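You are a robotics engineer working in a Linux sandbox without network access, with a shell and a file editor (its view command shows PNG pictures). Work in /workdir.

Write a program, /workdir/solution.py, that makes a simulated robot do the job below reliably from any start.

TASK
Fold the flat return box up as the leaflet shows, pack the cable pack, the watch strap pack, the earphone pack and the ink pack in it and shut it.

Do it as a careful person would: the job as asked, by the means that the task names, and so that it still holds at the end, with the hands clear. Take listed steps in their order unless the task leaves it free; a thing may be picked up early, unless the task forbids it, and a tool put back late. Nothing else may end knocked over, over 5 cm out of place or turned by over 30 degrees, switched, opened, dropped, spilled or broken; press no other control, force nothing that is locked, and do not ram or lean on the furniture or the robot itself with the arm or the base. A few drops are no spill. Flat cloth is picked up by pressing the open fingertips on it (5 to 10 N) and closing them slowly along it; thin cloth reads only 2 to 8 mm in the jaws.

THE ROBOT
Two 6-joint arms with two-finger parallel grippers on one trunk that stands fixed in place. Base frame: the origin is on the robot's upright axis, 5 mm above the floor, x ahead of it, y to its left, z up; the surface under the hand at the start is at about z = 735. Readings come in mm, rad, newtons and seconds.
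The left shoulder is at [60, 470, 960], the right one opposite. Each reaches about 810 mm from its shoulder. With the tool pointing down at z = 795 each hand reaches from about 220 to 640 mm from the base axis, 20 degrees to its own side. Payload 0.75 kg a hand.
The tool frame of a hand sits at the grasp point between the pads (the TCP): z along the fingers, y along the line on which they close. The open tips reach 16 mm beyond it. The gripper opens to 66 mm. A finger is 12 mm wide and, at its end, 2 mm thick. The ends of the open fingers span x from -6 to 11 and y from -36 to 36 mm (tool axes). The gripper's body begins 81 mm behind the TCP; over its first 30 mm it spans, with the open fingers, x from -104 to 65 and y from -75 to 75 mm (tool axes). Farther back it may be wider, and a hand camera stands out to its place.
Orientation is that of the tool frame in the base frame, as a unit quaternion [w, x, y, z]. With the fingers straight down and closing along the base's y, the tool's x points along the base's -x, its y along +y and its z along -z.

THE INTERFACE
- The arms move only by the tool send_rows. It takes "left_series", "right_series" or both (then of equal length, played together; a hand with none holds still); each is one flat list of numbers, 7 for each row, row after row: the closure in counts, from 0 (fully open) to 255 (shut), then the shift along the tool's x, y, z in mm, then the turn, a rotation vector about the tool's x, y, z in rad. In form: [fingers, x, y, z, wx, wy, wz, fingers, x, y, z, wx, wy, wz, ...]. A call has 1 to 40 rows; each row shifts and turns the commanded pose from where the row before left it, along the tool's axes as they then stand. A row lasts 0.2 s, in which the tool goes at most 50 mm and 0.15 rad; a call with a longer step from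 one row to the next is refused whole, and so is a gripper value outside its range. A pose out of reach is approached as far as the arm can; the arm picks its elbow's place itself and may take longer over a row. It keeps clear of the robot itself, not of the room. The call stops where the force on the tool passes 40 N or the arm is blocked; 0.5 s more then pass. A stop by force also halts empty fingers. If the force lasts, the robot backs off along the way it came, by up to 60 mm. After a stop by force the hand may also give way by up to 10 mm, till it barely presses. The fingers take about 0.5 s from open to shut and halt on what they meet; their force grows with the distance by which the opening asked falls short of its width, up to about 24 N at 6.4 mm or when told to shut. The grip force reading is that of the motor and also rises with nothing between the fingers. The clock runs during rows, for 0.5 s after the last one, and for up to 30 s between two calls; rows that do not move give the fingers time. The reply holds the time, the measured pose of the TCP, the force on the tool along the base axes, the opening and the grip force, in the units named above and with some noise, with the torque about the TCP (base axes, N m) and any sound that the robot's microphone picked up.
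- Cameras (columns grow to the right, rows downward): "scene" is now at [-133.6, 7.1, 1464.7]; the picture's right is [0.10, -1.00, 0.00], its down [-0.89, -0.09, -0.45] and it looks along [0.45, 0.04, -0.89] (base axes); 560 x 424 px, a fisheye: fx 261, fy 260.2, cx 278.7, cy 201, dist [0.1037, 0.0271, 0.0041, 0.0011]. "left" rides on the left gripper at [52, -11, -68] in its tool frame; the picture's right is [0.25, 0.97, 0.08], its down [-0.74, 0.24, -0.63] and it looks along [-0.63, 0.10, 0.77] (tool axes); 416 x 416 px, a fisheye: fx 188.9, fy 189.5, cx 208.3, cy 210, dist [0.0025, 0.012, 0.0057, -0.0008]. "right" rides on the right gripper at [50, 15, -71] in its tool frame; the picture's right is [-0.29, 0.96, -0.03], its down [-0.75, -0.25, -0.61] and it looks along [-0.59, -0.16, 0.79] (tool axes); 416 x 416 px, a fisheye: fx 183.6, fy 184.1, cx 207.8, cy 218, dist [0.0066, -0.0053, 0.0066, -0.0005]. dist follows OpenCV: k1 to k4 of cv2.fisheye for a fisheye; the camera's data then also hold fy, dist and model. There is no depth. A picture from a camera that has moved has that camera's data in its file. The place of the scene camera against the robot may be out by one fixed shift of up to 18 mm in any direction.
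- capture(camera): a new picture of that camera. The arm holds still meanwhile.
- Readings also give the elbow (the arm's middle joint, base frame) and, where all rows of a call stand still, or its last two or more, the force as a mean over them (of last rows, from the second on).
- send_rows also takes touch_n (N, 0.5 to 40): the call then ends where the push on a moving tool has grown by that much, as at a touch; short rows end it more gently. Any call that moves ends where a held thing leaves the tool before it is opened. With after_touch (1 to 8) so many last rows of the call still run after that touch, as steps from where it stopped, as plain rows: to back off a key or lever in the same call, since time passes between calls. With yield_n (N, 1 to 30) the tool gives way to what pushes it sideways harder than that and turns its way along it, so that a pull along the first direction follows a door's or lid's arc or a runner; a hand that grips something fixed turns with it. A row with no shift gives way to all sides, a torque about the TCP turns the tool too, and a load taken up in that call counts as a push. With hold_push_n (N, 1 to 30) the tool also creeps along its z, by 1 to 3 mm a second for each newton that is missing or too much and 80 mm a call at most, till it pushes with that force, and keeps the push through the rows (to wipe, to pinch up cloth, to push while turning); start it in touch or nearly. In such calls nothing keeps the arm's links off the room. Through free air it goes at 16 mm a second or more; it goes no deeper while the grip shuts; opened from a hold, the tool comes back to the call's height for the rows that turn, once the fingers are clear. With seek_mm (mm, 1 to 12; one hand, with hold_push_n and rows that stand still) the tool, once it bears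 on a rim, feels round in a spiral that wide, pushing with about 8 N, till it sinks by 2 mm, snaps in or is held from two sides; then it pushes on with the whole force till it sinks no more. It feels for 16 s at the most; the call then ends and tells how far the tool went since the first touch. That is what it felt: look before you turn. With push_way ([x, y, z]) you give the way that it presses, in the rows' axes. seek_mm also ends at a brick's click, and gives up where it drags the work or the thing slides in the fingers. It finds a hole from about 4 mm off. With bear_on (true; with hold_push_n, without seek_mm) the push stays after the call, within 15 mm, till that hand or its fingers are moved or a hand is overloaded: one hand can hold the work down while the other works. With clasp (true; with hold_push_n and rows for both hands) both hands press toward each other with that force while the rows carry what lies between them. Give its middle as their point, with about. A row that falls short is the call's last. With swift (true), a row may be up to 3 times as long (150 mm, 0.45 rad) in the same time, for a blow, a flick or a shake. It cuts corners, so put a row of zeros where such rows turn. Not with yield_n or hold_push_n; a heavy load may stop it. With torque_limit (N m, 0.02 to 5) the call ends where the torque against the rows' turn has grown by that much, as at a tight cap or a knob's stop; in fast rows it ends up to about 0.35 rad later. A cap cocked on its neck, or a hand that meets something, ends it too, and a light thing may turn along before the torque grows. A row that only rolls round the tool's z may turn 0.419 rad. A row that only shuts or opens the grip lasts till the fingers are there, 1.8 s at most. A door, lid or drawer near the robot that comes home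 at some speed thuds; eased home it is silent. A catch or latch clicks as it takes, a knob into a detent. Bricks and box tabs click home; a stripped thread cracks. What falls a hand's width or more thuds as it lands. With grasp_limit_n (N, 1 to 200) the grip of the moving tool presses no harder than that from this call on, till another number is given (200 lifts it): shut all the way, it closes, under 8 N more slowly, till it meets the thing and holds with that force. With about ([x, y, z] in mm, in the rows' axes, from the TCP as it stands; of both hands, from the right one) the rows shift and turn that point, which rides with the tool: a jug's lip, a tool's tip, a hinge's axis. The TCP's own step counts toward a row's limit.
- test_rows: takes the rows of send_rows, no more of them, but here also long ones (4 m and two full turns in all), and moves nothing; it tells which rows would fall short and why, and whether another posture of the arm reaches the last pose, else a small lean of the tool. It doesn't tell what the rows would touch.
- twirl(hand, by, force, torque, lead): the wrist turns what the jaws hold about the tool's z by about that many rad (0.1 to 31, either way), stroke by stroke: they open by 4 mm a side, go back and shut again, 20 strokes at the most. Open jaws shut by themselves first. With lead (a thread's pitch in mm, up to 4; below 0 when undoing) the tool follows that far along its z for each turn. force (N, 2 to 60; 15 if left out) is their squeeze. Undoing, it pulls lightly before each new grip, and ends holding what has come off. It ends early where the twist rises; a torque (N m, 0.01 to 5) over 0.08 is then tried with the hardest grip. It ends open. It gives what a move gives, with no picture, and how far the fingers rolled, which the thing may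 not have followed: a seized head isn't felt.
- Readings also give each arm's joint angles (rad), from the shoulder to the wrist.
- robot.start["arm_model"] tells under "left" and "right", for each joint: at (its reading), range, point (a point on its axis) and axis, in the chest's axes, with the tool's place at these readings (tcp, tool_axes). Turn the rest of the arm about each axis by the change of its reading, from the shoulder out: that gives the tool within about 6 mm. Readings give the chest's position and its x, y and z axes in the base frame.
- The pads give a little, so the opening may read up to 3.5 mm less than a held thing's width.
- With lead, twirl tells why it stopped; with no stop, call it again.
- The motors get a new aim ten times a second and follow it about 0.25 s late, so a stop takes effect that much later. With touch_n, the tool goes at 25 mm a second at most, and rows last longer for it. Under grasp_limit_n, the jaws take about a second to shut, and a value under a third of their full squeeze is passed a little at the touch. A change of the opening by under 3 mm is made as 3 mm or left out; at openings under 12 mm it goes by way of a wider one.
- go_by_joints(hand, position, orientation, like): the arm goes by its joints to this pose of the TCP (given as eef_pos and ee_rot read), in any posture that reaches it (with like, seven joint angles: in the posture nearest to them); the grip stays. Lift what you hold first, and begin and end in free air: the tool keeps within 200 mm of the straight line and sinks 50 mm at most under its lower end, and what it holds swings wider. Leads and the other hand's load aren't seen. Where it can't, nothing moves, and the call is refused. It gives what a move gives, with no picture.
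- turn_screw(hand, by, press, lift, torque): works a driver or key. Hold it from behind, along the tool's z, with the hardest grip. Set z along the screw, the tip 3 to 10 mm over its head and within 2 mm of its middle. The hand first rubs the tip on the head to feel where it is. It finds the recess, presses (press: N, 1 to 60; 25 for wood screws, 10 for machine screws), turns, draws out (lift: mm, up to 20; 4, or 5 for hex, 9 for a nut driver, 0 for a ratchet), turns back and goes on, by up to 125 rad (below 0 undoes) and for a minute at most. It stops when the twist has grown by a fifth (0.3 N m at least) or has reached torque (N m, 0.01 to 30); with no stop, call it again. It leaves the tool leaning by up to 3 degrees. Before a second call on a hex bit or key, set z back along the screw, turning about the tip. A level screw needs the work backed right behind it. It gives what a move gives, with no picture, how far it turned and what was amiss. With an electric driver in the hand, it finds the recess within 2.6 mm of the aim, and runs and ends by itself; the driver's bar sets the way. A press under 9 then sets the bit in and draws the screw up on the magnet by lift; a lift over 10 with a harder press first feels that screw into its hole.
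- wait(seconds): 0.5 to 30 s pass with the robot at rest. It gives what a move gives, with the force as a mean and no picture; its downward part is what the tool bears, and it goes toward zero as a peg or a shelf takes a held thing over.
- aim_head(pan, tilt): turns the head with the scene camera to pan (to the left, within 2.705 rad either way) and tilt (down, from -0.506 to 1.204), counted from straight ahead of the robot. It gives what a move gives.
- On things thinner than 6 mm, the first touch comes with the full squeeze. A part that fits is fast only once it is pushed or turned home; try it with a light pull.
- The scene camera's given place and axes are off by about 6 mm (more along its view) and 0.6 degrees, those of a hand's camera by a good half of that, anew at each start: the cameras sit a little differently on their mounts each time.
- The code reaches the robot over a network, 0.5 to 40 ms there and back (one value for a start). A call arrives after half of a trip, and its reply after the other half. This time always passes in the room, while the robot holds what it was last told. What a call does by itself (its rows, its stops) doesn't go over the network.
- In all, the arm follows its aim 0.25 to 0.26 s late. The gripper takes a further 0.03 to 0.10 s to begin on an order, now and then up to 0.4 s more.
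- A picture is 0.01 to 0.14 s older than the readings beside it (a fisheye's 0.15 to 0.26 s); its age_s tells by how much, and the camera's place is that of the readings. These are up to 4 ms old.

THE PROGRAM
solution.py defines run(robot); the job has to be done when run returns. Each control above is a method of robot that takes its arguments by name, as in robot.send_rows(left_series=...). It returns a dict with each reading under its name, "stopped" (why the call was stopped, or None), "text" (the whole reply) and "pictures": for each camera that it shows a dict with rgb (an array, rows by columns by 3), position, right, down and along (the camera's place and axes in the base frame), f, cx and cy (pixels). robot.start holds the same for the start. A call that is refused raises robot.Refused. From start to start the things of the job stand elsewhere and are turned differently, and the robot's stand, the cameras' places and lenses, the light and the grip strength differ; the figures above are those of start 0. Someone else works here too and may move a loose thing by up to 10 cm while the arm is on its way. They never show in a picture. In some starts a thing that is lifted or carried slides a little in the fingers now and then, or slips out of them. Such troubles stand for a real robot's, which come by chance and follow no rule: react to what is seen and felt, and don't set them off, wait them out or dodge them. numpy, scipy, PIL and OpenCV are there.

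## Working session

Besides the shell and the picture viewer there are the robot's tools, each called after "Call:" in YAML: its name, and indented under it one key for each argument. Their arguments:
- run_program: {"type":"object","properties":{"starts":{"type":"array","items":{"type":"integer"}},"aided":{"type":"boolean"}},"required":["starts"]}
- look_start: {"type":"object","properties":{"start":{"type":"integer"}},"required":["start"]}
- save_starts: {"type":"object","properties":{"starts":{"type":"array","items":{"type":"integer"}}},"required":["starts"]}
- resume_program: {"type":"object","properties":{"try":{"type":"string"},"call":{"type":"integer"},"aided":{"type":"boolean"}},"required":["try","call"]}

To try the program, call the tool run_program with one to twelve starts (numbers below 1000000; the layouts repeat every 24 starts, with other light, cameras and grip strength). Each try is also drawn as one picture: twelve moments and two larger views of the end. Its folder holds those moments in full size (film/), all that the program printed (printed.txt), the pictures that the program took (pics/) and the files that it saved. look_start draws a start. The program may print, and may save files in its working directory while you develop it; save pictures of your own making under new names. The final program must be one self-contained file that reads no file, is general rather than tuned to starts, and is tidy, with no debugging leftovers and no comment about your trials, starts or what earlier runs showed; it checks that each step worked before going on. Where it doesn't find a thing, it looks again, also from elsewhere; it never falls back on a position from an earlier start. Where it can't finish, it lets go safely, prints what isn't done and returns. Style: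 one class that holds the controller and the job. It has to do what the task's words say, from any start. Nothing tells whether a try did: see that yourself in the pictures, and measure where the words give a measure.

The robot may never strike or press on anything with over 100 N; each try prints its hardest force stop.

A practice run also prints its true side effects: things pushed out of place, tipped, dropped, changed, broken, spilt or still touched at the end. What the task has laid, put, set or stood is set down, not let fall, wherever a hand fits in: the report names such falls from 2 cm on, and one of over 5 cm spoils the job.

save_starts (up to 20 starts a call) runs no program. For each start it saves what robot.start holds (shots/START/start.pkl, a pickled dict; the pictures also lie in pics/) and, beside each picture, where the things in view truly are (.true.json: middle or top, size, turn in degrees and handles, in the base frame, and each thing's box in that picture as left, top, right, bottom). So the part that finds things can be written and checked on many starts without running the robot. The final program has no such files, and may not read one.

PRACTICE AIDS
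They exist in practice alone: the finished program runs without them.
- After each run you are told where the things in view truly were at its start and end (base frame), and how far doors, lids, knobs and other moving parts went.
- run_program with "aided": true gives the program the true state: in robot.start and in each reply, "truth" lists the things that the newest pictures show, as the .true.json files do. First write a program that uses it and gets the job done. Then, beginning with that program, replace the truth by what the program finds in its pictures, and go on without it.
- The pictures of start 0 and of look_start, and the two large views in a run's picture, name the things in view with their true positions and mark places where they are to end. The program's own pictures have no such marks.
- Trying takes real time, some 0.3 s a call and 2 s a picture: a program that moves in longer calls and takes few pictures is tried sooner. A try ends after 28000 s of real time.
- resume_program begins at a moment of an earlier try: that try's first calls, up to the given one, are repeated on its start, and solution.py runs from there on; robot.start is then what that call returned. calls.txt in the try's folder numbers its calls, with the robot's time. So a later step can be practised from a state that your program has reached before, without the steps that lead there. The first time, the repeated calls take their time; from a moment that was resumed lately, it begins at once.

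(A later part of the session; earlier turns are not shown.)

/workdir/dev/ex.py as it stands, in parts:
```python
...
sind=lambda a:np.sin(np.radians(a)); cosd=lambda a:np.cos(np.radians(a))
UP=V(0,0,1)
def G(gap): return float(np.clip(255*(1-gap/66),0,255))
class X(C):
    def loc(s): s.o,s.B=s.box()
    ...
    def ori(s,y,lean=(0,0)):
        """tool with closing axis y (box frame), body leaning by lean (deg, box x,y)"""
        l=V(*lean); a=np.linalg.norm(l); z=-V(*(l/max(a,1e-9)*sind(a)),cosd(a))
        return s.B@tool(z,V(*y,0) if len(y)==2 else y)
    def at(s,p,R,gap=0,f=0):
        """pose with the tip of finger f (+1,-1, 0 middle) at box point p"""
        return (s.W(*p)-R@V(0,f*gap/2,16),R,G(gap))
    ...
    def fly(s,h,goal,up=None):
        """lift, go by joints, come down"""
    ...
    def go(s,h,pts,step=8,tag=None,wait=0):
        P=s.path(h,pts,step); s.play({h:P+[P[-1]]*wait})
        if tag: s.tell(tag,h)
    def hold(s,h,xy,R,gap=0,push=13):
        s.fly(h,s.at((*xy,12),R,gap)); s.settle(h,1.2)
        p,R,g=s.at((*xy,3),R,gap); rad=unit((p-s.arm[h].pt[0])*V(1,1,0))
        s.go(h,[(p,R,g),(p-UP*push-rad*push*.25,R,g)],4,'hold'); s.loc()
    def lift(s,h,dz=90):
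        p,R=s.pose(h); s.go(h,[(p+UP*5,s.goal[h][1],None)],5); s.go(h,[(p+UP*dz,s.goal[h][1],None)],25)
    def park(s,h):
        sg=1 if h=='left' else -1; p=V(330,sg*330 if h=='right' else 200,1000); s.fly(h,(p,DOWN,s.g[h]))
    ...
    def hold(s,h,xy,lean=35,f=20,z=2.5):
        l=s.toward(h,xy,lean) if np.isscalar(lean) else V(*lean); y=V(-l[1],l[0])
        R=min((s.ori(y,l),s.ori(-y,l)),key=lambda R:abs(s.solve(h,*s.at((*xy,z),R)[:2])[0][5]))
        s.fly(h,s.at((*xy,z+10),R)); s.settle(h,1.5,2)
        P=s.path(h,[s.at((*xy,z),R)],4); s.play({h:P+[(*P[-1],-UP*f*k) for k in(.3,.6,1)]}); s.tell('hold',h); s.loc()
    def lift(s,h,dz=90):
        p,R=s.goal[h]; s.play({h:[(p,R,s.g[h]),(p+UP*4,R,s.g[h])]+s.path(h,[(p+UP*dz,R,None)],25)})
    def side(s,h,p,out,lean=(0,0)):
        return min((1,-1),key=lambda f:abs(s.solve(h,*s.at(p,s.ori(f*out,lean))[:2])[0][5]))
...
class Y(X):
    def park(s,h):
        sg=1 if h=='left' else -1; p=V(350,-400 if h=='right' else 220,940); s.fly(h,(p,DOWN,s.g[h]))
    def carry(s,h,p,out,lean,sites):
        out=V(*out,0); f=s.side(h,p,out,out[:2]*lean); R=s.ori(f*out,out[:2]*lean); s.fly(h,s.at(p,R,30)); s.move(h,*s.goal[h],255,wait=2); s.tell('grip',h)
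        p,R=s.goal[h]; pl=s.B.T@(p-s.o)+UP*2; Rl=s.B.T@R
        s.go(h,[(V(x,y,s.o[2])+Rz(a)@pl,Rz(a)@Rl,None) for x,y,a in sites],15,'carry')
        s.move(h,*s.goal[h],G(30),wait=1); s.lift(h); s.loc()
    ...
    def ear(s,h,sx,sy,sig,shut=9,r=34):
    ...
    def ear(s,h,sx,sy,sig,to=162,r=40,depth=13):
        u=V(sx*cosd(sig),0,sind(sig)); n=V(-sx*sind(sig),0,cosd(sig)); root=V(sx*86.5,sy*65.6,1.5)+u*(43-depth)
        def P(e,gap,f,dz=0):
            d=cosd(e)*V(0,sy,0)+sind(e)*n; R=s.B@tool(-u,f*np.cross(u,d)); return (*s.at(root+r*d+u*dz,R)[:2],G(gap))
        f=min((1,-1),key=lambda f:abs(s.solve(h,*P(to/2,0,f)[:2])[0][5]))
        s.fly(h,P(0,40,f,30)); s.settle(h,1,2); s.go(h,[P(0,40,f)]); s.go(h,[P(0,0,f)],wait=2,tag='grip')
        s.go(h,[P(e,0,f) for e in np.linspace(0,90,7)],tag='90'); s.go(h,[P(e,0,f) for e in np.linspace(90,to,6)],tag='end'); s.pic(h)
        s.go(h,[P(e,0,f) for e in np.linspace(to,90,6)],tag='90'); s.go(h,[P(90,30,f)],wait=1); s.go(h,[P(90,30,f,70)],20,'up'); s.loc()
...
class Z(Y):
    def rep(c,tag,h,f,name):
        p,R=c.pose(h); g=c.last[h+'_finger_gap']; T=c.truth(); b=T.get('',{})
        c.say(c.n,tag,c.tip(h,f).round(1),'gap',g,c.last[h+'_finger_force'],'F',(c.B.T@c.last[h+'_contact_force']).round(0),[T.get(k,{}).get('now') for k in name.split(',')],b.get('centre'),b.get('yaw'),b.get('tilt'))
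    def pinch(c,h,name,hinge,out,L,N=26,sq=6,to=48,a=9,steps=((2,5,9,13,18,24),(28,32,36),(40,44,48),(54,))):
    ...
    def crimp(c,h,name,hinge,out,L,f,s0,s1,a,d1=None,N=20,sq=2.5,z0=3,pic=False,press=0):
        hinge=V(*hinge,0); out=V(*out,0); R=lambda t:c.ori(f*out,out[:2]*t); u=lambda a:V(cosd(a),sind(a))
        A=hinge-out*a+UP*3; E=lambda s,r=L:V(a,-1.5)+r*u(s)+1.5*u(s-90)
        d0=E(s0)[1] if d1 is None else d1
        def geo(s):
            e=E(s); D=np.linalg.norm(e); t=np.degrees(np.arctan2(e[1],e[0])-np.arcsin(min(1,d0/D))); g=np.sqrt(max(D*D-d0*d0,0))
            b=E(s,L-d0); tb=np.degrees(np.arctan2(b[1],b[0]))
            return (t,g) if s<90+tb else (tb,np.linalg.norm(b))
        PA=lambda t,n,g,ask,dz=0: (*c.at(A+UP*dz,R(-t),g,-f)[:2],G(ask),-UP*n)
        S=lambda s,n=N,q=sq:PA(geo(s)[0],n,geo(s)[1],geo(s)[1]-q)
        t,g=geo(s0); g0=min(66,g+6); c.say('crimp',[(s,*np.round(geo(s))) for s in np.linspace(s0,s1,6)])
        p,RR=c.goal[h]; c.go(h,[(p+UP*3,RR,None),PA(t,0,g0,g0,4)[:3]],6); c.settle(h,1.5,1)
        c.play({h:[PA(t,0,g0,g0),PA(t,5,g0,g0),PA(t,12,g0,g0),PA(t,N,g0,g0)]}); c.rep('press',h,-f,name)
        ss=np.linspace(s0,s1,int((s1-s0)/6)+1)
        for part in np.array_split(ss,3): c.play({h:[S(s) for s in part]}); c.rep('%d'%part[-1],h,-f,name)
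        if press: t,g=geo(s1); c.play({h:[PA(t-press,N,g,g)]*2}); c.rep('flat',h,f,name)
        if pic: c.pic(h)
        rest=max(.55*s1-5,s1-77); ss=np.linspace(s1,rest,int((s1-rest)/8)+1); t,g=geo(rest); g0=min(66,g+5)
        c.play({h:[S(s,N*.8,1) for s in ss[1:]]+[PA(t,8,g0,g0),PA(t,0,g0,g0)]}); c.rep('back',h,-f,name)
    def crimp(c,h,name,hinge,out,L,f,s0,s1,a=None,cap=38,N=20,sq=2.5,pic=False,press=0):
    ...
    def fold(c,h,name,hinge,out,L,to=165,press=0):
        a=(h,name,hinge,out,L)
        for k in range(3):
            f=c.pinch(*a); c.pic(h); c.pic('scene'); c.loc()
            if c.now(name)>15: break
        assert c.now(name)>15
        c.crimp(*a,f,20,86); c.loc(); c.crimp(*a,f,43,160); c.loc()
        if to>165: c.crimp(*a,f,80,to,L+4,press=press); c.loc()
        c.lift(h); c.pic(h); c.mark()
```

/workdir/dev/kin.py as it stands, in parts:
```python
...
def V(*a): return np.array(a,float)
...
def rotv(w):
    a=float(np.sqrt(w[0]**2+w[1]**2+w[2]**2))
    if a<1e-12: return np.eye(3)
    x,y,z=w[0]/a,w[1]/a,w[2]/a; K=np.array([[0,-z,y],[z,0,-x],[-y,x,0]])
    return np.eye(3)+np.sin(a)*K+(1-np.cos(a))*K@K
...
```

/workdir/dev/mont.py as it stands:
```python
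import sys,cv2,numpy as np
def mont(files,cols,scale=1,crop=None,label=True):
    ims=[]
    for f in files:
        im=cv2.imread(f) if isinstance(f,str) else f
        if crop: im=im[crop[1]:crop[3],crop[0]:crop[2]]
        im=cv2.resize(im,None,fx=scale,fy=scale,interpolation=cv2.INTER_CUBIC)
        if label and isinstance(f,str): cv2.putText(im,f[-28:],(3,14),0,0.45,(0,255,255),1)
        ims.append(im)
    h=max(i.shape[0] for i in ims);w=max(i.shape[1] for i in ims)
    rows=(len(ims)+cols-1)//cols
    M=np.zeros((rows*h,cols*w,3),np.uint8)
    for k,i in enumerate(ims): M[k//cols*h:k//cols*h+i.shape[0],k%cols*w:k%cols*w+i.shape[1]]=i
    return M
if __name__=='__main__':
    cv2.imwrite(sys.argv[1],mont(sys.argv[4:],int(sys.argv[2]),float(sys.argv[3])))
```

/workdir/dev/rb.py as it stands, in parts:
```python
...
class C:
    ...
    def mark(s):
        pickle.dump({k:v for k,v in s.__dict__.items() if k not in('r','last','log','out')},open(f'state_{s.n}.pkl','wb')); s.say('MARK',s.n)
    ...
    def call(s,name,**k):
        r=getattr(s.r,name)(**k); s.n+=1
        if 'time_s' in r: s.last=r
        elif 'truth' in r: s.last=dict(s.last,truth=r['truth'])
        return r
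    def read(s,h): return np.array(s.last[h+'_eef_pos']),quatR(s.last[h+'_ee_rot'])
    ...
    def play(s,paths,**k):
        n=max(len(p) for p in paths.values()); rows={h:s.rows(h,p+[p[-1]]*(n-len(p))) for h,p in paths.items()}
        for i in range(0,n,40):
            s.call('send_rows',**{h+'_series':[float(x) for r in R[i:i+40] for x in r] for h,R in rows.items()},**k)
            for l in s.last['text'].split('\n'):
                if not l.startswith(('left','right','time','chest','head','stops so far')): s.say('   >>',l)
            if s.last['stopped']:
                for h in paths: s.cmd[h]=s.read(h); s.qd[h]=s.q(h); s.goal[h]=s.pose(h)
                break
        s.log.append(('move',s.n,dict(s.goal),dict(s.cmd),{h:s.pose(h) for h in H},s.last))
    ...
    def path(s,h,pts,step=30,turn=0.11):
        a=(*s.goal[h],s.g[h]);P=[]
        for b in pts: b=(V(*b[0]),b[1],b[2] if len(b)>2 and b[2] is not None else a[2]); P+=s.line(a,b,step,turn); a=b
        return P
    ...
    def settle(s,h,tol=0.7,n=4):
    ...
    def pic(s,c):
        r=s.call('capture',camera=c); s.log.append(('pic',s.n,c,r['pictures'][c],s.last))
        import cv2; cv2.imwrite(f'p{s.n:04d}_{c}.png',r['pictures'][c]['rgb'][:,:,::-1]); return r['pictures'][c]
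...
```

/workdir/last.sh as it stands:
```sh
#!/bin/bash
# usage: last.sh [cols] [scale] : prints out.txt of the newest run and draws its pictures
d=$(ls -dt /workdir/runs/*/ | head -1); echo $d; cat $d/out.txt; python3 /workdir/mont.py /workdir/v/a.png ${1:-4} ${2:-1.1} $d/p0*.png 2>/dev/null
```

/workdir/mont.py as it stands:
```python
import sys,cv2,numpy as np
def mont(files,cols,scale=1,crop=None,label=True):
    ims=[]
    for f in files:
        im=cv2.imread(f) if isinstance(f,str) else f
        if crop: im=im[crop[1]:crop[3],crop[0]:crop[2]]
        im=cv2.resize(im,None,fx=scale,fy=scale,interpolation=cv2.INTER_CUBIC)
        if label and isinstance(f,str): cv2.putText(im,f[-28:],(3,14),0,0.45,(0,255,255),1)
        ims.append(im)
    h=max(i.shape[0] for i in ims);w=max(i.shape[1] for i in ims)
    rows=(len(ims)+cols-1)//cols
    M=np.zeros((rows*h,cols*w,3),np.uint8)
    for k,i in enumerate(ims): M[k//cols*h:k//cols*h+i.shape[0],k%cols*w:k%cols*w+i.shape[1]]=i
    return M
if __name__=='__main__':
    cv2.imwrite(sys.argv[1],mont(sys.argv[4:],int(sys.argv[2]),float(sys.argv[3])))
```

```bash
cd /workdir && cat > solution.py <<'EOF'
import sys; sys.path.insert(0,'/workdir/dev')
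from ex import *
def run(robot):
    c=Z(robot,state=('043_start4',68)); h='right'; c.pic('scene'); c.loc()
    for nm,sx in(('left side',-1),('right side',1)):
        a=(h,nm,(86.5*sx,20),(sx,0),45); f=c.side(h,V(86.5*sx,20,0),V(sx,0,0))
        c.fly(h,c.at((43*sx,20,8),c.ori((f*sx,0)),66,-f))
        c.crimp(*a,f,70,166,46); c.loc(); c.lift(h); c.mark()
    c.carry(h,V(87,0,25),(1,0),0,[(365,-310,10)]); c.pic('scene'); c.loc(); c.mark()
    c.hold('left',(-30,100),45,14)
    c.mark()
    for nm,sx in(('left side',-1),('right side',1)):
        c.ear(h,sx,-1,86); c.pic(h)
    c.park(h); c.pic('scene'); c.mark()
EOF
```

```text
(no output)
```

Call:
resume_program:
  try: "043_start4"
  call: 68
  aided: true

```text
start 4: the program crashed; ended at 147 s after 18 calls; force stops 1, the hardest at 44 N; side effects: flat box right side is still touched; picture: runs/044_start4/film.png
truly, at the start (base frame, mm): flat return box middle [315.0, -120.0, 736.0], turned -89.0 degrees; cable pack middle [302.0, 94.0, 747.0], turned -144.0 degrees; flat return box inside top [317.0, -120.0, 737.0], turned -89.0 degrees; watch strap pack middle [304.0, 173.0, 747.0], turned -143.0 degrees; earphone pack middle [401.0, 96.0, 748.0], turned 105.0 degrees; ink pack middle [413.0, 186.0, 748.0], turned 105.0 degrees; flat return box back wall middle [407.0, -119.0, 736.0], turned to -0.0 degrees (shut 90.0, open 0.0); flat return box right side middle [317.0, -229.0, 736.0], turned to 0.0 degrees (shut 90.0, open 0.0); flat return box front wall middle [223.0, -121.0, 736.0], turned to -0.0 degrees (shut 90.0, open 0.0); flat return box left side middle [314.0, -11.0, 736.0], turned to 0.0 degrees (shut 90.0, open 0.0); flat return box wall top middle [198.0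, -122.0, 736.0], turned to -0.0 degrees (shut 90.0, open 0.0); flat return box right back ear middle [408.0, -227.0, 736.0], turned to 0.0 degrees (shut 90.0, open 0.0); flat return box right front ear middle [223.0, -230.0, 736.0], turned to -0.0 degrees (shut 90.0, open 0.0); flat return box left back ear middle [405.0, -10.0, 736.0], turned to 0.0 degrees (shut 90.0, open 0.0); flat return box inner wall middle [172.0, -122.0, 736.0], turned to 0.0 degrees (shut 90.0, open 0.0); flat return box left front ear middle [219.0, -12.0, 736.0], turned to -0.0 degrees (shut 90.0, open 0.0)
truly, at the end (base frame, mm): flat return box middle [424.0, -327.0, 736.0], turned -1.0 degrees; cable pack middle [302.0, 94.0, 747.0], turned -144.0 degrees; flat return box inside top [424.0, -325.0, 737.0], turned -1.0 degrees; watch strap pack middle [304.0, 173.0, 747.0], turned -143.0 degrees; earphone pack middle [401.0, 96.0, 748.0], turned 105.0 degrees; ink pack middle [413.0, 186.0, 748.0], turned 105.0 degrees; flat return box right side middle [492.0, -328.0, 749.0], turned to 144.7 degrees (shut 90.0, open 0.0); flat return box right back ear middle [498.0, -238.0, 755.0], turned to -17.4 degrees (shut 90.0, open 0.0); flat return box back wall middle [425.0, -235.0, 736.0], turned to 0.1 degrees (shut 90.0, open 0.0); flat return box right front ear middle [496.0, -421.0, 756.0], turned to -17.3 degrees (shut 90.0, open 0.0); flat return box front wall middle [423.0, -419.0, 736.0], turned to 0.0 degrees (shut 90.0, open 0.0); flat return box left side middle [334.0, -326.0, 758.0], turned to 79.7 degrees (shut 90.0, open 0.0); flat return box wall top middle [423.0, -445.0, 736.0], turned to 0.0 degrees (shut 90.0, open 0.0); flat return box left back ear middle [333.0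, -235.0, 758.0], turned to -4.0 degrees (shut 90.0, open 0.0); flat return box lid middle [426.0, -149.0, 736.0], turned to -0.0 degrees (shut 90.0, open 0.0); flat return box right lid wing middle [525.0, -147.0, 736.0], turned to 0.0 degrees (shut 90.0, open 0.0)
truly, parts that move: flat return box back wall turns from 90 (shut) to 0 (open) degrees: -0 at the start, -0 to 0.1 on the way, 0.1 at the end; flat return box right side turns from 90 (shut) to 0 (open) degrees: 0 at the start, 0 to 144.7 on the way, 144.7 at the end; flat return box front wall turns from 90 (shut) to 0 (open) degrees: -0 at the start, -0 to 0.3 on the way, 0 at the end; flat return box left side turns from 90 (shut) to 0 (open) degrees: 0 at the start, 0 to 144.3 on the way, 79.7 at the end; flat return box wall top turns from 90 (shut) to 0 (open) degrees: -0 at the start, -0 to -0 on the way, 0 at the end; flat return box right back ear turns from 90 (shut) to 0 (open) degrees: 0 at the start, -19.3 to 0 on the way, -17.4 at the end; flat return box right front ear turns from 90 (shut) to 0 (open) degrees: -0 at the start, -19.4 to -0 on the way, -17.3 at the end; flat return box left back ear turns from 90 (shut) to 0 (open) degrees: 0 at the start, -14.4 to 0.1 on the way, -4 at the end
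Traceback (most recent call last):
  File "solution.py", line 8, in run
    c.crimp(*a,f,70,166,46); c.loc(); c.lift(h); c.mark()
    ~~~~~~~^^^^^^^^^^^^^^^^
  File "/workdir/dev/ex.py", line 220, in crimp
    c.play({h:[S(s,N*.8,1) for s in ss[1:]]+[PA(t,8,g0,g0),PA(t,0,g0,g0)]}); c.rep('back',h,-f,name)
    ~~~~~~^^^^^^^^^^^^^^^^^^^^^^^^^^^^^^^^^^^^^^^^^^^^^^^^^^^^^^^^^^^^^^^^^
  File "/workdir/dev/rb.py", line 42, in play
    s.call('send_rows',**{h+'_series':[float(x) for r in R[i:i+40] for x in r] for h,R in rows.items()},**k)
    ~~~~~~^^^^^^^^^^^^^^^^^^^^^^^^^^^^^^^^^^^^^^^^^^^^^^^^^^^^^^^^^^^^^^^^^^^^^^^^^^^^^^^^^^^^^^^^^^^^^^^^^^
  File "/workdir/dev/rb.py", line 19, in call
    r=getattr(s.r,name)(**k); s.n+=1
Refused: row 1 steps farther than a row can; nothing moved
```

```bash
cd /workdir && ./last.sh 4 0.9
```

```text
/workdir/runs/044_start4/
crimp [[70.0, 0.0, 63.0], [86.0, 10.0, 57.0], [102.0, 19.0, 50.0], [118.0, 29.0, 42.0], [134.0, 34.0, 34.0], [150.0, 30.0, 27.0], [166.0, 18.0, 21.0]]
73 press [-39.2  19.1   1.9] gap 65.8 0.1 F [ 0. -1. 14.] [72.5] [423.0, -327.0, 736.0] -1.0 0
74 100 [-41.3  19.3   2.1] gap 50.1 0.0 F [-4. -0. 20.] [98.7] [421.0, -327.0, 736.0] -1.0 0
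75 136 [-43.2  19.1   2.8] gap 31.9 3.6 F [ 1.  3. 14.] [136.1] [421.0, -327.0, 736.0] -1.0 0
76 166 [-47.9  18.4   8.7] gap 21.6 8.0 F [-5. -0. 27.] [144.3] [421.0, -327.0, 736.0] -1.0 0
77 back [-43.1  19.3   4.3] gap 60.5 0.0 F [ 2.  2. -2.] [79.8] [423.0, -327.0, 736.0] -1.0 0
MARK 78
crimp [[70.0, 0.0, 63.0], [86.0, 10.0, 57.0], [102.0, 19.0, 50.0], [118.0, 29.0, 42.0], [134.0, 34.0, 34.0], [150.0, 30.0, 27.0], [166.0, 18.0, 21.0]]
82 press [40.5 18.2  1.7] gap 65.8 0.1 F [-1.  0. 18.] [74.0] [423.0, -327.0, 736.0] -1.0 0
83 100 [41.2 18.3  2.2] gap 47.9 0.0 F [ 6.  3. 11.] [101.1] [424.0, -327.0, 736.0] -1.0 0
84 136 [42.5 18.   2.7] gap 31.1 1.8 F [-1.  1. 15.] [136.8] [424.0, -327.0, 736.0] -1.0 0
85 166 [48.4 17.6  9.5] gap 19.6 4.2 F [-3. -2. 23.] [144.7] [424.0, -327.0, 736.0] -1.0 0
```

View /workdir/v/a.png

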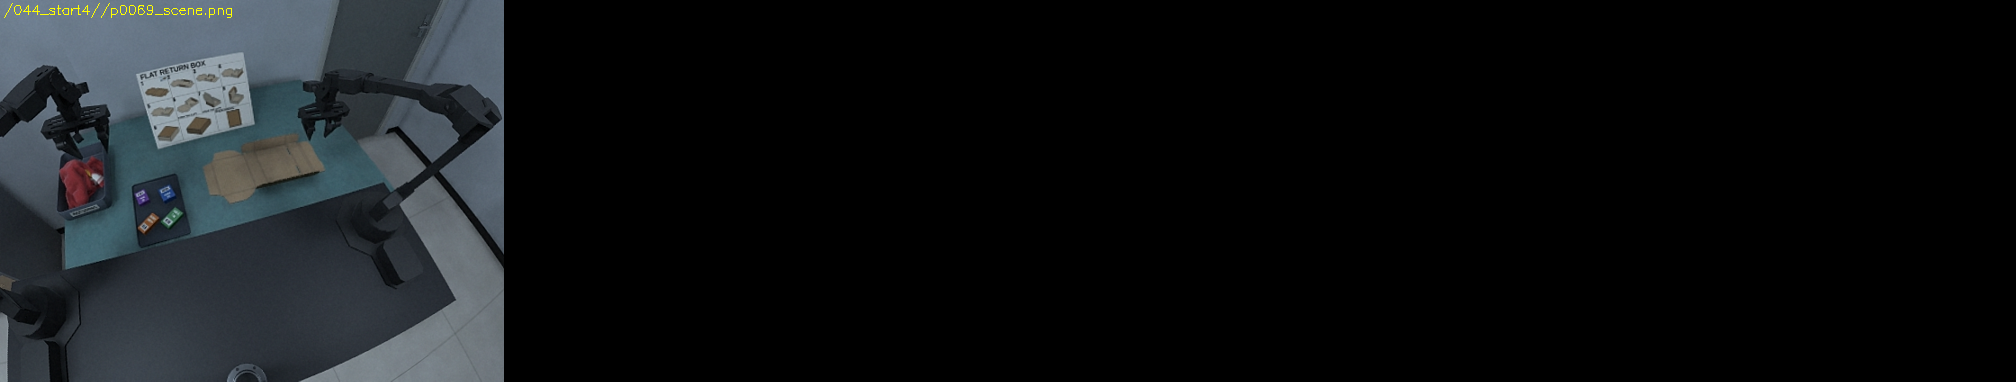

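```bash
cd /workdir && cat > solution.py <<'EOF'
import sys; sys.path.insert(0,'/workdir/dev')
from ex import *
def run(robot):
    c=Z(robot,state=('040_start4',30)); h='right'; c.pic('scene'); c.loc(); name='right side'
    hinge=V(86.5,24,1.5); out=V(1,0,0); f=np.sign((c.B.T@c.goal[h][1][:,1])@out)
    R=lambda t:c.ori(f*out,out[:2]*t); u=lambda a:out*cosd(a)+UP*sind(a); r=23
    P=lambda a,g=0:(*c.at(hinge+r*u(a),R(90-a))[:2],G(g))
    for w,back in((3,78),(10,85),(30,92)):
        c.call('wait',seconds=w); c.pic(h); c.rep('held %d'%w,h,f,name)
        c.go(h,[P(a) for a in np.linspace(138,back,6)]); c.go(h,[P(back,24)],wait=1); c.rep('rest',h,f,name)
        c.call('wait',seconds=5); c.pic(h); c.rep('rest5',h,f,name)
        c.go(h,[P(back,0)],wait=1); c.go(h,[P(a) for a in np.linspace(back,140,6)]); c.rep('to',h,f,name)
EOF
```

```text
(no output)
```

Call:
resume_program:
  try: "040_start4"
  call: 30
  aided: true

```text
start 4: the program ran to its end; ended at 136 s after 25 calls; force stops 1, the hardest at 40 N; side effects: flat box right side is still touched; picture: runs/045_start4/film.png
truly, at the start (base frame, mm): flat return box middle [315.0, -120.0, 736.0], turned -89.0 degrees; cable pack middle [302.0, 94.0, 747.0], turned -144.0 degrees; flat return box inside top [317.0, -120.0, 737.0], turned -89.0 degrees; watch strap pack middle [304.0, 173.0, 747.0], turned -143.0 degrees; earphone pack middle [401.0, 96.0, 748.0], turned 105.0 degrees; ink pack middle [413.0, 186.0, 748.0], turned 105.0 degrees; flat return box back wall middle [407.0, -119.0, 736.0], turned to -0.0 degrees (shut 90.0, open 0.0); flat return box right side middle [317.0, -229.0, 736.0], turned to 0.0 degrees (shut 90.0, open 0.0); flat return box front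 wall middle [223.0, -121.0, 736.0], turned to -0.0 degrees (shut 90.0, open 0.0); flat return box left side middle [314.0, -11.0, 736.0], turned to 0.0 degrees (shut 90.0, open 0.0); flat return box wall top middle [198.0, -122.0, 736.0], turned to -0.0 degrees (shut 90.0, open 0.0); flat return box right back ear middle [408.0, -227.0, 736.0], turned to 0.0 degrees (shut 90.0, open 0.0); flat return box right front ear middle [223.0, -230.0, 736.0], turned to -0.0 degrees (shut 90.0, open 0.0); flat return box left back ear middle [405.0, -10.0, 736.0], turned to 0.0 degrees (shut 90.0, open 0.0); flat return box inner wall middle [172.0, -122.0, 736.0], turned to 0.0 degrees (shut 90.0, open 0.0); flat return box left front ear middle [219.0, -12.0, 736.0], turned to -0.0 degrees (shut 90.0, open 0.0)
truly, at the end (base frame, mm): flat return box middle [415.0, -309.0, 736.0], turned -179.0 degrees; cable pack middle [302.0, 94.0, 747.0], turned -144.0 degrees; flat return box inside top [415.0, -310.0, 737.0], turned -179.0 degrees; watch strap pack middle [304.0, 173.0, 747.0], turned -143.0 degrees; earphone pack middle [401.0, 96.0, 748.0], turned 105.0 degrees; ink pack middle [413.0, 186.0, 748.0], turned 105.0 degrees; flat return box right side middle [346.0, -309.0, 751.0], turned to 138.8 degrees (shut 90.0, open 0.0); flat return box right back ear middle [346.0, -401.0, 752.0], turned to -3.2 degrees (shut 90.0, open 0.0); flat return box back wall middle [416.0, -400.0, 736.0], turned to 0.0 degrees (shut 90.0, open 0.0); flat return box right front ear middle [343.0, -215.0, 752.0], turned to -3.2 degrees (shut 90.0, open 0.0); flat return box front wall middle [414.0, -217.0, 736.0], turned to 0.2 degrees (shut 90.0, open 0.0); flat return box wall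 top middle [414.0, -191.0, 736.0], turned to -0.0 degrees (shut 90.0, open 0.0); flat return box right lid wing middle [318.0, -491.0, 736.0], turned to 0.2 degrees (shut 90.0, open 0.0); flat return box left side middle [524.0, -308.0, 736.0], turned to 0.1 degrees (shut 90.0, open 0.0); flat return box lid middle [417.0, -487.0, 736.0], turned to 0.0 degrees (shut 90.0, open 0.0); flat return box inner wall middle [414.0, -166.0, 736.0], turned to 0.0 degrees (shut 90.0, open 0.0)
truly, parts that move: flat return box back wall turns from 90 (shut) to 0 (open) degrees: -0 at the start, -0.1 to 0.5 on the way, 0 at the end; flat return box right side turns from 90 (shut) to 0 (open) degrees: 0 at the start, 0 to 139.5 on the way, 138.8 at the end; flat return box front wall turns from 90 (shut) to 0 (open) degrees: -0 at the start, -0.1 to 0.2 on the way, 0.2 at the end; flat return box left side turns from 90 (shut) to 0 (open) degrees: 0 at the start, 0 to 0.6 on the way, 0.1 at the end; flat return box wall top turns from 90 (shut) to 0 (open) degrees: -0 at the start, -0 to -0 on the way, -0 at the end; flat return box right back ear turns from 90 (shut) to 0 (open) degrees: 0 at the start, -7.1 to 0 on the way, -3.2 at the end; flat return box right front ear turns from 90 (shut) to 0 (open) degrees: -0 at the start, -6.8 to -0 on the way, -3.2 at the end; flat return box left back ear turns from 90 (shut) to 0 (open) degrees: 0 at the start, 0 to 0 on the way, 0 at the end
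```

```bash
cd /workdir && ./last.sh 4 0.9
```

```text
/workdir/runs/045_start4/
33 held 3 [69.9 22.4 16.7] gap 2.0 33.1 F [ 0. -1.  6.] [139.5] [412.0, -303.0, 736.0] -180.0 0
35 rest [100.2  28.9  21.9] gap 23.8 0.2 F [-2. -0. -1.] [77.8] [416.0, -310.0, 736.0] 180.0 0
37 rest5 [100.2  28.9  21.9] gap 23.8 0.0 F [-1. -1. -0.] [77.8] [416.0, -310.0, 736.0] 180.0 0
39 to [65.8 29.2 17.4] gap 2.0 32.8 F [-0. -1. 10.] [138.3] [416.0, -309.0, 736.0] -179.0 0
41 held 10 [65.8 29.3 17. ] gap 1.7 33.3 F [0. 0. 9.] [139.1] [415.0, -309.0, 736.0] -179.0 0
43 rest [97.1 27.4 23.9] gap 23.8 0.0 F [-2. -0. -0.] [82.6] [417.0, -308.0, 736.0] -179.0 0
45 rest5 [97.1 27.4 23.9] gap 23.8 0.0 F [-1. -1.  0.] [82.6] [417.0, -308.0, 736.0] -179.0 0
47 to [65.7 27.4 17.6] gap 2.0 32.7 F [ 2.  0. 10.] [138.5] [415.0, -308.0, 736.0] -179.0 0
49 held 30 [65.7 27.5 17.1] gap 1.7 33.4 F [1. 1. 9.] [139.5] [415.0, -309.0, 736.0] -179.0 0
51 rest [94.1 27.7 24.9] gap 23.8 0.2 F [-2. -1. -1.] [83.1] [416.0, -308.0, 736.0] -179.0 0
53 rest5 [94.1 27.7 24.9] gap 23.8 0.2 F [-2. -1. -0.] [83.1] [416.0, -308.0, 736.0] -179.0 0
55 to [66.5 27.7 17. ] gap 2.0 33.1 F [ 2. -0. 11.] [138.8] [415.0, -309.0, 736.0] -179.0 0
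```

```bash
cd /workdir && python3 - <<'EOF'
s=open('dev/rb.py').read()
s=s.replace("""        for i in range(0,n,40):
""","""        K=[int(max(max(np.linalg.norm(R[i][1:4])/49,np.linalg.norm(R[i][4:])/.148) for R in rows.values()))+1 for i in range(n)]; n=sum(K)
        rows={h:[[r[0],*(rotv(V(*r[4:])*j/k).T@r[1:4]/k),*(V(*r[4:])/k)] for r,k in zip(R,K) for j in range(k)] for h,R in rows.items()}
        for i in range(0,n,40):
""")
open('dev/rb.py','w').write(s)
s=open('dev/ex.py').read()
s=s.replace("        if pic: c.pic(h)\n        rest=max(.55*s1-5,s1-77)","        if s1>100: c.call('wait',seconds=8)\n        if pic: c.pic(h)\n        rest=.62*s1-5 if s1>100 else .55*s1-5")
s=s.replace("tag='end'); s.pic(h)","tag='end'); s.call('wait',seconds=5)")
s=s.replace("c.crimp(*a,f,43,160)","c.crimp(*a,f,43,135)").replace("if to>165: c.crimp(*a,f,80,","if to>135: c.crimp(*a,f,76,")
open('dev/ex.py','w').write(s)
EOF
cat > solution.py <<'EOF'
import sys; sys.path.insert(0,'/workdir/dev')
from ex import *
def run(robot):
    c=Z(robot,state=('044_start4',78)); h='right'; c.pic('scene'); c.loc()
    for nm,sx in(('right side',1),):
        a=(h,nm,(86.5*sx,20),(sx,0),45); f=c.side(h,V(86.5*sx,20,0),V(sx,0,0))
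        c.fly(h,c.at((43*sx,20,8),c.ori((f*sx,0)),66,-f))
        c.crimp(*a,f,70,138,46); c.loc(); c.lift(h); c.mark()
    c.carry(h,V(87,0,25),(1,0),0,[(365,-310,10)]); c.pic('scene'); c.loc(); c.mark()
    c.hold('left',(-30,100),45,14)
    c.mark()
    for nm,sx in(('left side',-1),('right side',1)):
        c.ear(h,sx,-1,82,158); c.pic(h)
    c.park(h); c.pic('scene'); c.pic('left'); c.mark()
EOF
```

```text
(no output)
```

Call:
resume_program:
  try: "044_start4"
  call: 78
  aided: true

```text
start 4: the program ran to its end; ended at 247 s after 49 calls; force stops 0; side effects: flat box back is still touched; picture: runs/046_start4/film.png
truly, at the start (base frame, mm): flat return box middle [315.0, -120.0, 736.0], turned -89.0 degrees; cable pack middle [302.0, 94.0, 747.0], turned -144.0 degrees; flat return box inside top [317.0, -120.0, 737.0], turned -89.0 degrees; watch strap pack middle [304.0, 173.0, 747.0], turned -143.0 degrees; earphone pack middle [401.0, 96.0, 748.0], turned 105.0 degrees; ink pack middle [413.0, 186.0, 748.0], turned 105.0 degrees; flat return box back wall middle [407.0, -119.0, 736.0], turned to -0.0 degrees (shut 90.0, open 0.0); flat return box right side middle [317.0, -229.0, 736.0], turned to 0.0 degrees (shut 90.0, open 0.0); flat return box front wall middle [223.0, -121.0, 736.0], turned to -0.0 degrees (shut 90.0, open 0.0); flat return box left side middle [314.0, -11.0, 736.0], turned to 0.0 degrees (shut 90.0, open 0.0); flat return box wall top middle [198.0, -122.0, 736.0], turned to -0.0 degrees (shut 90.0, open 0.0); flat return box right back ear middle [408.0, -227.0, 736.0], turned to 0.0 degrees (shut 90.0, open 0.0); flat return box right front ear middle [223.0, -230.0, 736.0], turned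 to -0.0 degrees (shut 90.0, open 0.0); flat return box left back ear middle [405.0, -10.0, 736.0], turned to 0.0 degrees (shut 90.0, open 0.0); flat return box inner wall middle [172.0, -122.0, 736.0], turned to 0.0 degrees (shut 90.0, open 0.0); flat return box left front ear middle [219.0, -12.0, 736.0], turned to -0.0 degrees (shut 90.0, open 0.0)
truly, at the end (base frame, mm): flat return box middle [370.0, -309.0, 736.0], turned 11.0 degrees; cable pack middle [302.0, 94.0, 747.0], turned -144.0 degrees; flat return box inside top [369.0, -308.0, 737.0], turned 11.0 degrees; watch strap pack middle [304.0, 173.0, 747.0], turned -143.0 degrees; earphone pack middle [401.0, 96.0, 748.0], turned 105.0 degrees; ink pack middle [413.0, 186.0, 748.0], turned 105.0 degrees; flat return box back wall middle [353.0, -219.0, 736.0], turned to -0.0 degrees (shut 90.0, open 0.0); flat return box left back ear middle [262.0, -237.0, 758.0], turned to -4.0 degrees (shut 90.0, open 0.0); flat return box lid middle [337.0, -134.0, 736.0], turned to 0.3 degrees (shut 90.0, open 0.0); flat return box left lid wing middle [239.0, -149.0, 736.0], turned to 0.3 degrees (shut 90.0, open 0.0); flat return box left side middle [281.0, -326.0, 758.0], turned to 80.0 degrees (shut 90.0, open 0.0); flat return box right back ear middle [445.0, -203.0, 757.0], turned to -6.3 degrees (shut 90.0, open 0.0); flat return box right lid wing middle [434.0, -113.0, 736.0], turned to 0.0 degrees (shut 90.0, open 0.0); flat return box lid flap middle [322.0, -53.0, 737.0], turned to 0.0 degrees (shut 90.0, open 0.0); flat return box right side middle [459.0, -293.0, 758.0], turned to 78.9 degrees (shut 90.0, open 0.0); flat return box left front ear middle [321.0, -385.0, 763.0], turned to 89.6 degrees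 (shut 90.0, open 0.0)
truly, parts that move: flat return box back wall turns from 90 (shut) to 0 (open) degrees: -0 at the start, -0.1 to 1 on the way, -0 at the end; flat return box right side turns from 90 (shut) to 0 (open) degrees: 0 at the start, 0 to 137.3 on the way, 78.9 at the end; flat return box front wall turns from 90 (shut) to 0 (open) degrees: -0 at the start, -0 to 0.1 on the way, -0 at the end; flat return box left side turns from 90 (shut) to 0 (open) degrees: 0 at the start, 0 to 144.3 on the way, 80 at the end; flat return box wall top turns from 90 (shut) to 0 (open) degrees: -0 at the start, -0 to -0 on the way, -0 at the end; flat return box right back ear turns from 90 (shut) to 0 (open) degrees: 0 at the start, -7.8 to 0 on the way, -6.3 at the end; flat return box right front ear turns from 90 (shut) to 0 (open) degrees: -0 at the start, -7.8 to 158.6 on the way, 89.9 at the end; flat return box left back ear turns from 90 (shut) to 0 (open) degrees: 0 at the start, -14.4 to 0 on the way, -4 at the end
```

```bash
cd /workdir && ./last.sh 3 1
```

```text
/workdir/runs/046_start4/
crimp [[70.0, 0.0, 63.0], [81.0, 7.0, 59.0], [93.0, 14.0, 54.0], [104.0, 20.0, 49.0], [115.0, 27.0, 43.0], [127.0, 34.0, 38.0], [138.0, 33.0, 32.0]]
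83 press [40.7 19.1  1.7] gap 66.1 0.1 F [-0. -1. 19.] [74.0] [423.0, -327.0, 736.0] -1.0 0
84 88 [40.8 18.6  2.1] gap 54.9 0.0 F [ 6.  3. 12.] [85.6] [423.0, -327.0, 736.0] -1.0 0
85 113 [40.3 18.8  2.5] gap 42.0 0.1 F [ 4.  2. 12.] [116.1] [423.0, -327.0, 736.0] -1.0 0
86 138 [41.6 18.2  2.9] gap 30.5 1.7 F [-2.  1. 15.] [137.2] [423.0, -327.0, 736.0] -1.0 0
88 back [41.2 19.   2.7] gap 64.4 0.0 F [-4. -2.  1.] [78.7] [420.0, -328.0, 736.0] -1.0 0
MARK 89
91 grip err [-3.4 -1.2 -2.2] F [-2.7, -1.1, 6.4] gap 1.7 box [417.0, -327.0, 736.0] -2.0 0 lbe=-4 ls=79 rbe=-6 rfe=-6 rs=89
92 carry err [ 2.1 -0.7  1.5] F [4.9, 3.0, -2.2] gap 1.7 box [368.0, -310.0, 739.0] 10.0 2 lbe=-4 ls=79 rbe=-6 rfe=-6 rs=88
MARK 95
fly unreachable left 25.82396412192896 [ 1.21  0.83  0.49 -0.01  1.02  0.04]
unreachable left [ 317.06 -206.16  758.31] 3.4 [ 1.21  1.21  0.72 -0.02  0.4   0.04]
unreachable left [ 317.06 -206.16  758.31] 3.4 [ 1.21  1.21  0.72 -0.02  0.4   0.04]
unreachable left [ 317.06 -206.16  758.31] 3.4 [ 1.21  1.21  0.72 -0.02  0.4   0.04]
unreachable left [ 317.06 -206.16  754.98] 9.3 [ 1.21  1.21  0.72 -0.02  0.4   0.04]
unreachable left [ 317.06 -206.16  751.65] 15.1 [ 1.21  1.21  0.72 -0.02  0.4   0.04]
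unreachable left [ 317.06 -206.16  748.31] 20.9 [ 1.21  1.21  0.71 -0.02  0.39  0.04]
unreachable left [ 317.06 -206.16  748.31] 20.9 [ 1.21  1.21  0.71 -0.02  0.39  0.04]
unreachable left [ 317.06 -206.16  748.31] 20.9 [ 1.21  1.21  0.71 -0.02  0.39  0.04]
unreachable left [ 317.06 -206.16  748.31] 20.9 [ 1.21  1.21  0.71 -0.02  0.39  0.04]
99 hold err [ 0.5 -0.1  6.1] F [1.6, -1.8, 8.7] gap 0.0 box [368.0, -310.0, 736.0] 10.0 0 lbe=-4 ls=79 rbe=-6 rfe=-6 rs=79
MARK 99
105 grip err [-0.7  1.2 -1.1] F [-1.7, -0.9, 3.0] gap 1.7 box [368.0, -310.0, 736.0] 10.0 0 lbe=-4 lfe=-1 ls=82 rbe=-6
106 90 err [-0.   0.1 -0.9] F [-3.0, -1.8, 0.4] gap 1.7 box [369.0, -309.0, 736.0] 10.0 0 lbe=-4 lfe=90 ls=82 rbe=-6
107 end err [ 1.3 -1.  -0. ] F [1.0, -1.6, -1.7] gap 1.7 box [369.0, -309.0, 737.0] 10.0 1 lbe=-4 lfe=157 ls=82 rbe=-6
109 90 err [ 0.2  0.1 -0. ] F [1.1, -1.2, -3.3] gap 1.7 box [369.0, -309.0, 737.0] 10.0 1 lbe=-4 lfe=90 ls=82 rbe=-6
111 up err [1.7 1.9 2.6] F [-0.2, 0.0, -2.9] gap 29.7 box [369.0, -309.0, 736.0] 10.0 0 lbe=-4 lfe=90 ls=80 rbe=-6
117 grip err [-0.2  0.5 -1.6] F [0.4, 0.0, 0.9] gap 1.7 box [369.0, -309.0, 736.0] 10.0 0 lbe=-4 ls=80 rs=82
118 90 err [0.5 1.  0.5] F [4.5, 0.6, -2.7] gap 1.7 box [369.0, -309.0, 737.0] 10.0 1 bw=1 lbe=-4 lfe=90 rfe=90 rs=82
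119 end err [ 0.6 -0.1 -1.3] F [-4.4, -2.7, 0.6] gap 1.7 box [369.0, -310.0, 736.0] 10.0 0 lbe=-4 ls=80 rbe=-6 rfe=158 rs=81
121 90 err [0.7 1.3 1.7] F [5.4, 1.6, -3.4] gap 1.7 box [370.0, -309.0, 738.0] 11.0 1 bw=1 lbe=-4 lfe=90 l=1 rfe=90 rs=82
123 up err [0.5 0.7 0.9] F [-0.4, -0.3, -2.1] gap 29.7 box [370.0, -309.0, 736.0] 11.0 0 lbe=-4 ls=80 rbe=-6 rfe=90 rs=79
MARK 127
```

View /workdir/v/a.png

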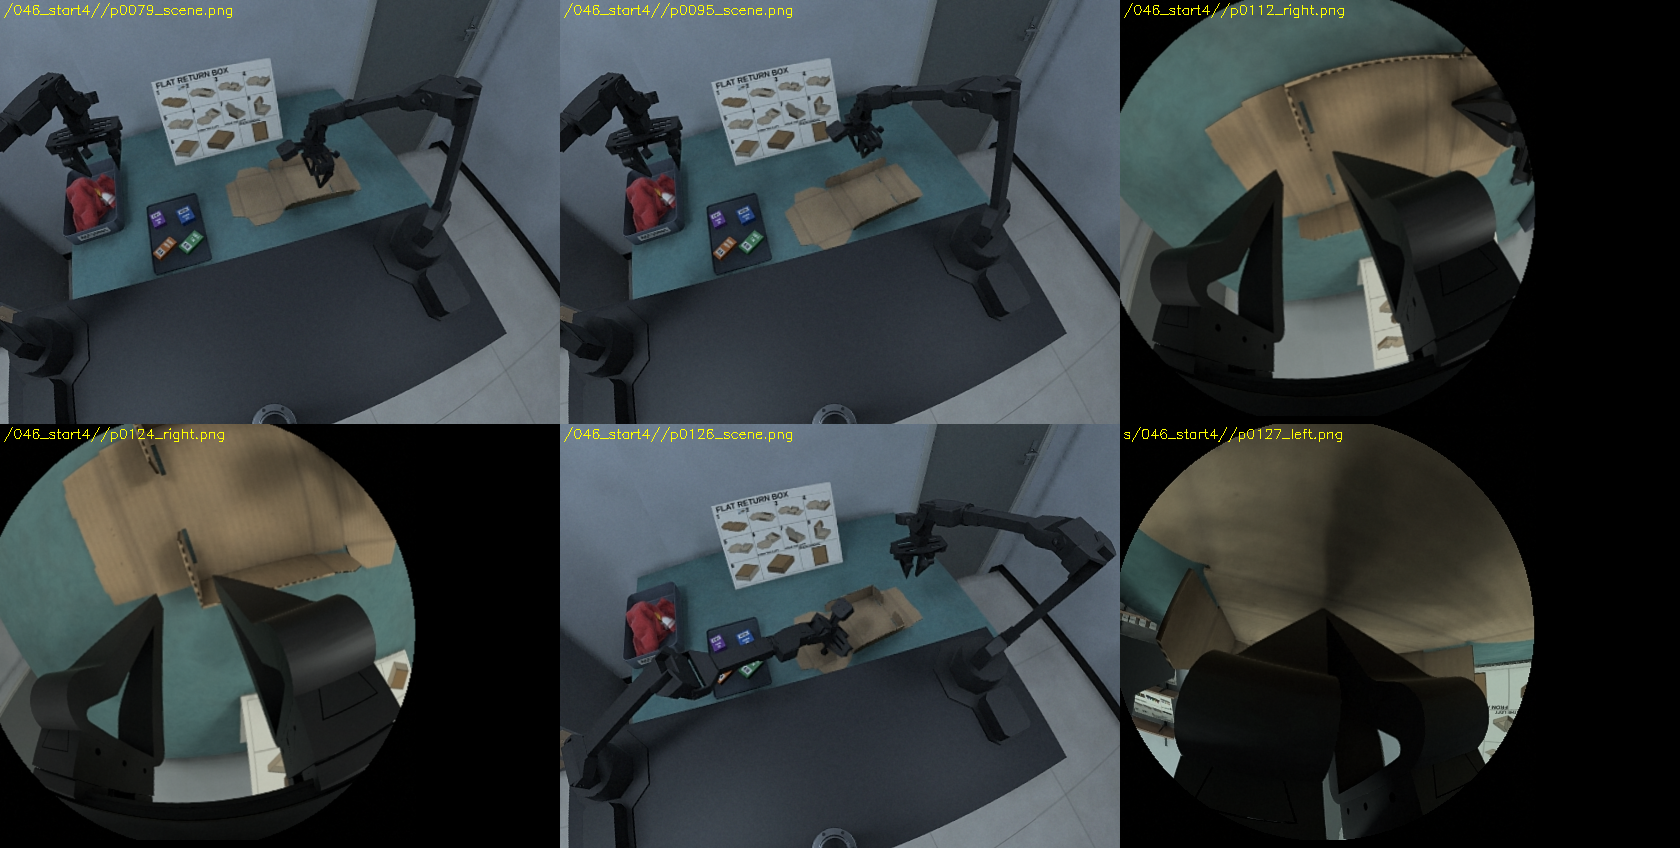

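```bash
cd /workdir && cat >> dev/ex.py <<'EOF'
FW='front wall,wall top,inner wall,left side,right side,left front ear,right front ear'
def chainpt(phi,th,r,n=0):
    """point on the inner wall, r from its hinge, n toward its inner face"""
    u=lambda a:V(0,-cosd(a),sind(a)); return V(0,-69,1.5)+45.2*u(phi)+6.5*u((phi+th)/2)+r*u(th)+n*u(th+90)
EOF
cat > solution.py <<'EOF'
import sys; sys.path.insert(0,'/workdir/dev')
from ex import *
def run(robot):
    c=Z(robot,state=('046_start4',127)); h='right'; c.pic('scene'); c.loc()
    c.lift('left',20); c.hold('left',(-20,135),42,14); c.pic(h); c.loc()
    a=(h,FW,(0,-117.5),(0,-1),46.5); f=c.pinch(*a); c.pic(h); c.loc()
    c.crimp(*a,f,17,84); c.loc(); c.mark()
    out=V(0,-1,0); R=lambda t:c.ori(f*out,out[:2]*t)
    P=lambda phi,th,g=0,r=22:(*c.at(chainpt(phi,th,r),R(90-th))[:2],G(g))
    c.lift(h,35); c.go(h,[P(0,50,30,60)],15); c.settle(h,1,2); c.go(h,[P(0,48,30)]); c.rep('at',h,0,FW); c.go(h,[P(0,48,0)],wait=2); c.rep('grip',h,0,FW); c.pic(h)
    for A in((10,20,30),(40,50,60),(70,80,90)):
        c.go(h,[P(p,p+48) for p in A]); c.rep(A[-1],h,0,FW)
    c.call('wait',seconds=8); c.pic(h); c.pic('scene'); c.mark()
    c.go(h,[P(p,p+40) for p in (80,70,60,52)]); c.go(h,[P(52,92,30)],wait=1); c.go(h,[P(52,92,30,70)]); c.rep('rel',h,0,FW); c.pic(h); c.pic('scene'); c.mark()
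EOF
```

```text
(no output)
```

Call:
resume_program:
  try: "046_start4"
  call: 127
  aided: true

```text
start 4: the program ran to its end; ended at 310 s after 43 calls; force stops 0; side effects: none; picture: runs/047_start4/film.png
truly, at the start (base frame, mm): flat return box middle [315.0, -120.0, 736.0], turned -89.0 degrees; cable pack middle [302.0, 94.0, 747.0], turned -144.0 degrees; flat return box inside top [317.0, -120.0, 737.0], turned -89.0 degrees; watch strap pack middle [304.0, 173.0, 747.0], turned -143.0 degrees; earphone pack middle [401.0, 96.0, 748.0], turned 105.0 degrees; ink pack middle [413.0, 186.0, 748.0], turned 105.0 degrees; flat return box back wall middle [407.0, -119.0, 736.0], turned to -0.0 degrees (shut 90.0, open 0.0); flat return box right side middle [317.0, -229.0, 736.0], turned to 0.0 degrees (shut 90.0, open 0.0); flat return box front wall middle [223.0, -121.0, 736.0], turned to -0.0 degrees (shut 90.0, open 0.0); flat return box left side middle [314.0, -11.0, 736.0], turned to 0.0 degrees (shut 90.0, open 0.0); flat return box wall top middle [198.0, -122.0, 736.0], turned to -0.0 degrees (shut 90.0, open 0.0); flat return box right back ear middle [408.0, -227.0, 736.0], turned to 0.0 degrees (shut 90.0, open 0.0); flat return box right front ear middle [223.0, -230.0, 736.0], turned to -0.0 degrees (shut 90.0, open 0.0); flat return box left back ear middle [405.0, -10.0, 736.0], turned to 0.0 degrees (shut 90.0, open 0.0); flat return box inner wall middle [172.0, -122.0, 736.0], turned to 0.0 degrees (shut 90.0, open 0.0); flat return box left front ear middle [219.0, -12.0, 736.0], turned to -0.0 degrees (shut 90.0, open 0.0)
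truly, at the end (base frame, mm): flat return box middle [364.0, -297.0, 736.0], turned 11.0 degrees; cable pack middle [302.0, 94.0, 747.0], turned -144.0 degrees; flat return box inside top [364.0, -295.0, 737.0], turned 11.0 degrees; watch strap pack middle [304.0, 173.0, 747.0], turned -143.0 degrees; earphone pack middle [401.0, 96.0, 748.0], turned 105.0 degrees; ink pack middle [413.0, 186.0, 748.0], turned 105.0 degrees; flat return box back wall middle [347.0, -207.0, 736.0], turned to -0.1 degrees (shut 90.0, open 0.0); flat return box lid middle [330.0, -122.0, 736.0], turned to 0.0 degrees (shut 90.0, open 0.0); flat return box left back ear middle [256.0, -225.0, 758.0], turned to -3.7 degrees (shut 90.0, open 0.0); flat return box inner wall middle [388.0, -418.0, 779.0], turned to 41.6 degrees (shut 90.0, open 0.0); flat return box left lid wing middle [232.0, -138.0, 736.0], turned to 0.3 degrees (shut 90.0, open 0.0); flat return box wall top middle [386.0, -407.0, 757.0], turned to 2.6 degrees (shut 90.0, open 0.0); flat return box right back ear middle [437.0, -189.0, 758.0], turned to -3.4 degrees (shut 90.0, open 0.0); flat return box front wall middle [382.0, -385.0, 746.0], turned to 25.3 degrees (shut 90.0, open 0.0); flat return box right front ear middle [439.0, -349.0, 764.0], turned to 89.9 degrees (shut 90.0, open 0.0); flat return box left front ear middle [316.0, -373.0, 763.0], turned to 89.6 degrees (shut 90.0, open 0.0)
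truly, parts that move: flat return box back wall turns from 90 (shut) to 0 (open) degrees: -0 at the start, -0.1 to 4.7 on the way, -0.1 at the end; flat return box right side turns from 90 (shut) to 0 (open) degrees: 0 at the start, 0 to 137.3 on the way, 78.9 at the end; flat return box front wall turns from 90 (shut) to 0 (open) degrees: -0 at the start, -0.1 to 48.2 on the way, 25.3 at the end; flat return box left side turns from 90 (shut) to 0 (open) degrees: 0 at the start, 0 to 82.1 on the way, 80 at the end; flat return box wall top turns from 90 (shut) to 0 (open) degrees: -0 at the start, -0 to 14.3 on the way, 2.6 at the end; flat return box right back ear turns from 90 (shut) to 0 (open) degrees: 0 at the start, -7.8 to 0 on the way, -3.4 at the end; flat return box right front ear turns from 90 (shut) to 0 (open) degrees: -0 at the start, -7.8 to 158.6 on the way, 89.9 at the end; flat return box left back ear turns from 90 (shut) to 0 (open) degrees: 0 at the start, -4 to 0 on the way, -3.7 at the end
```

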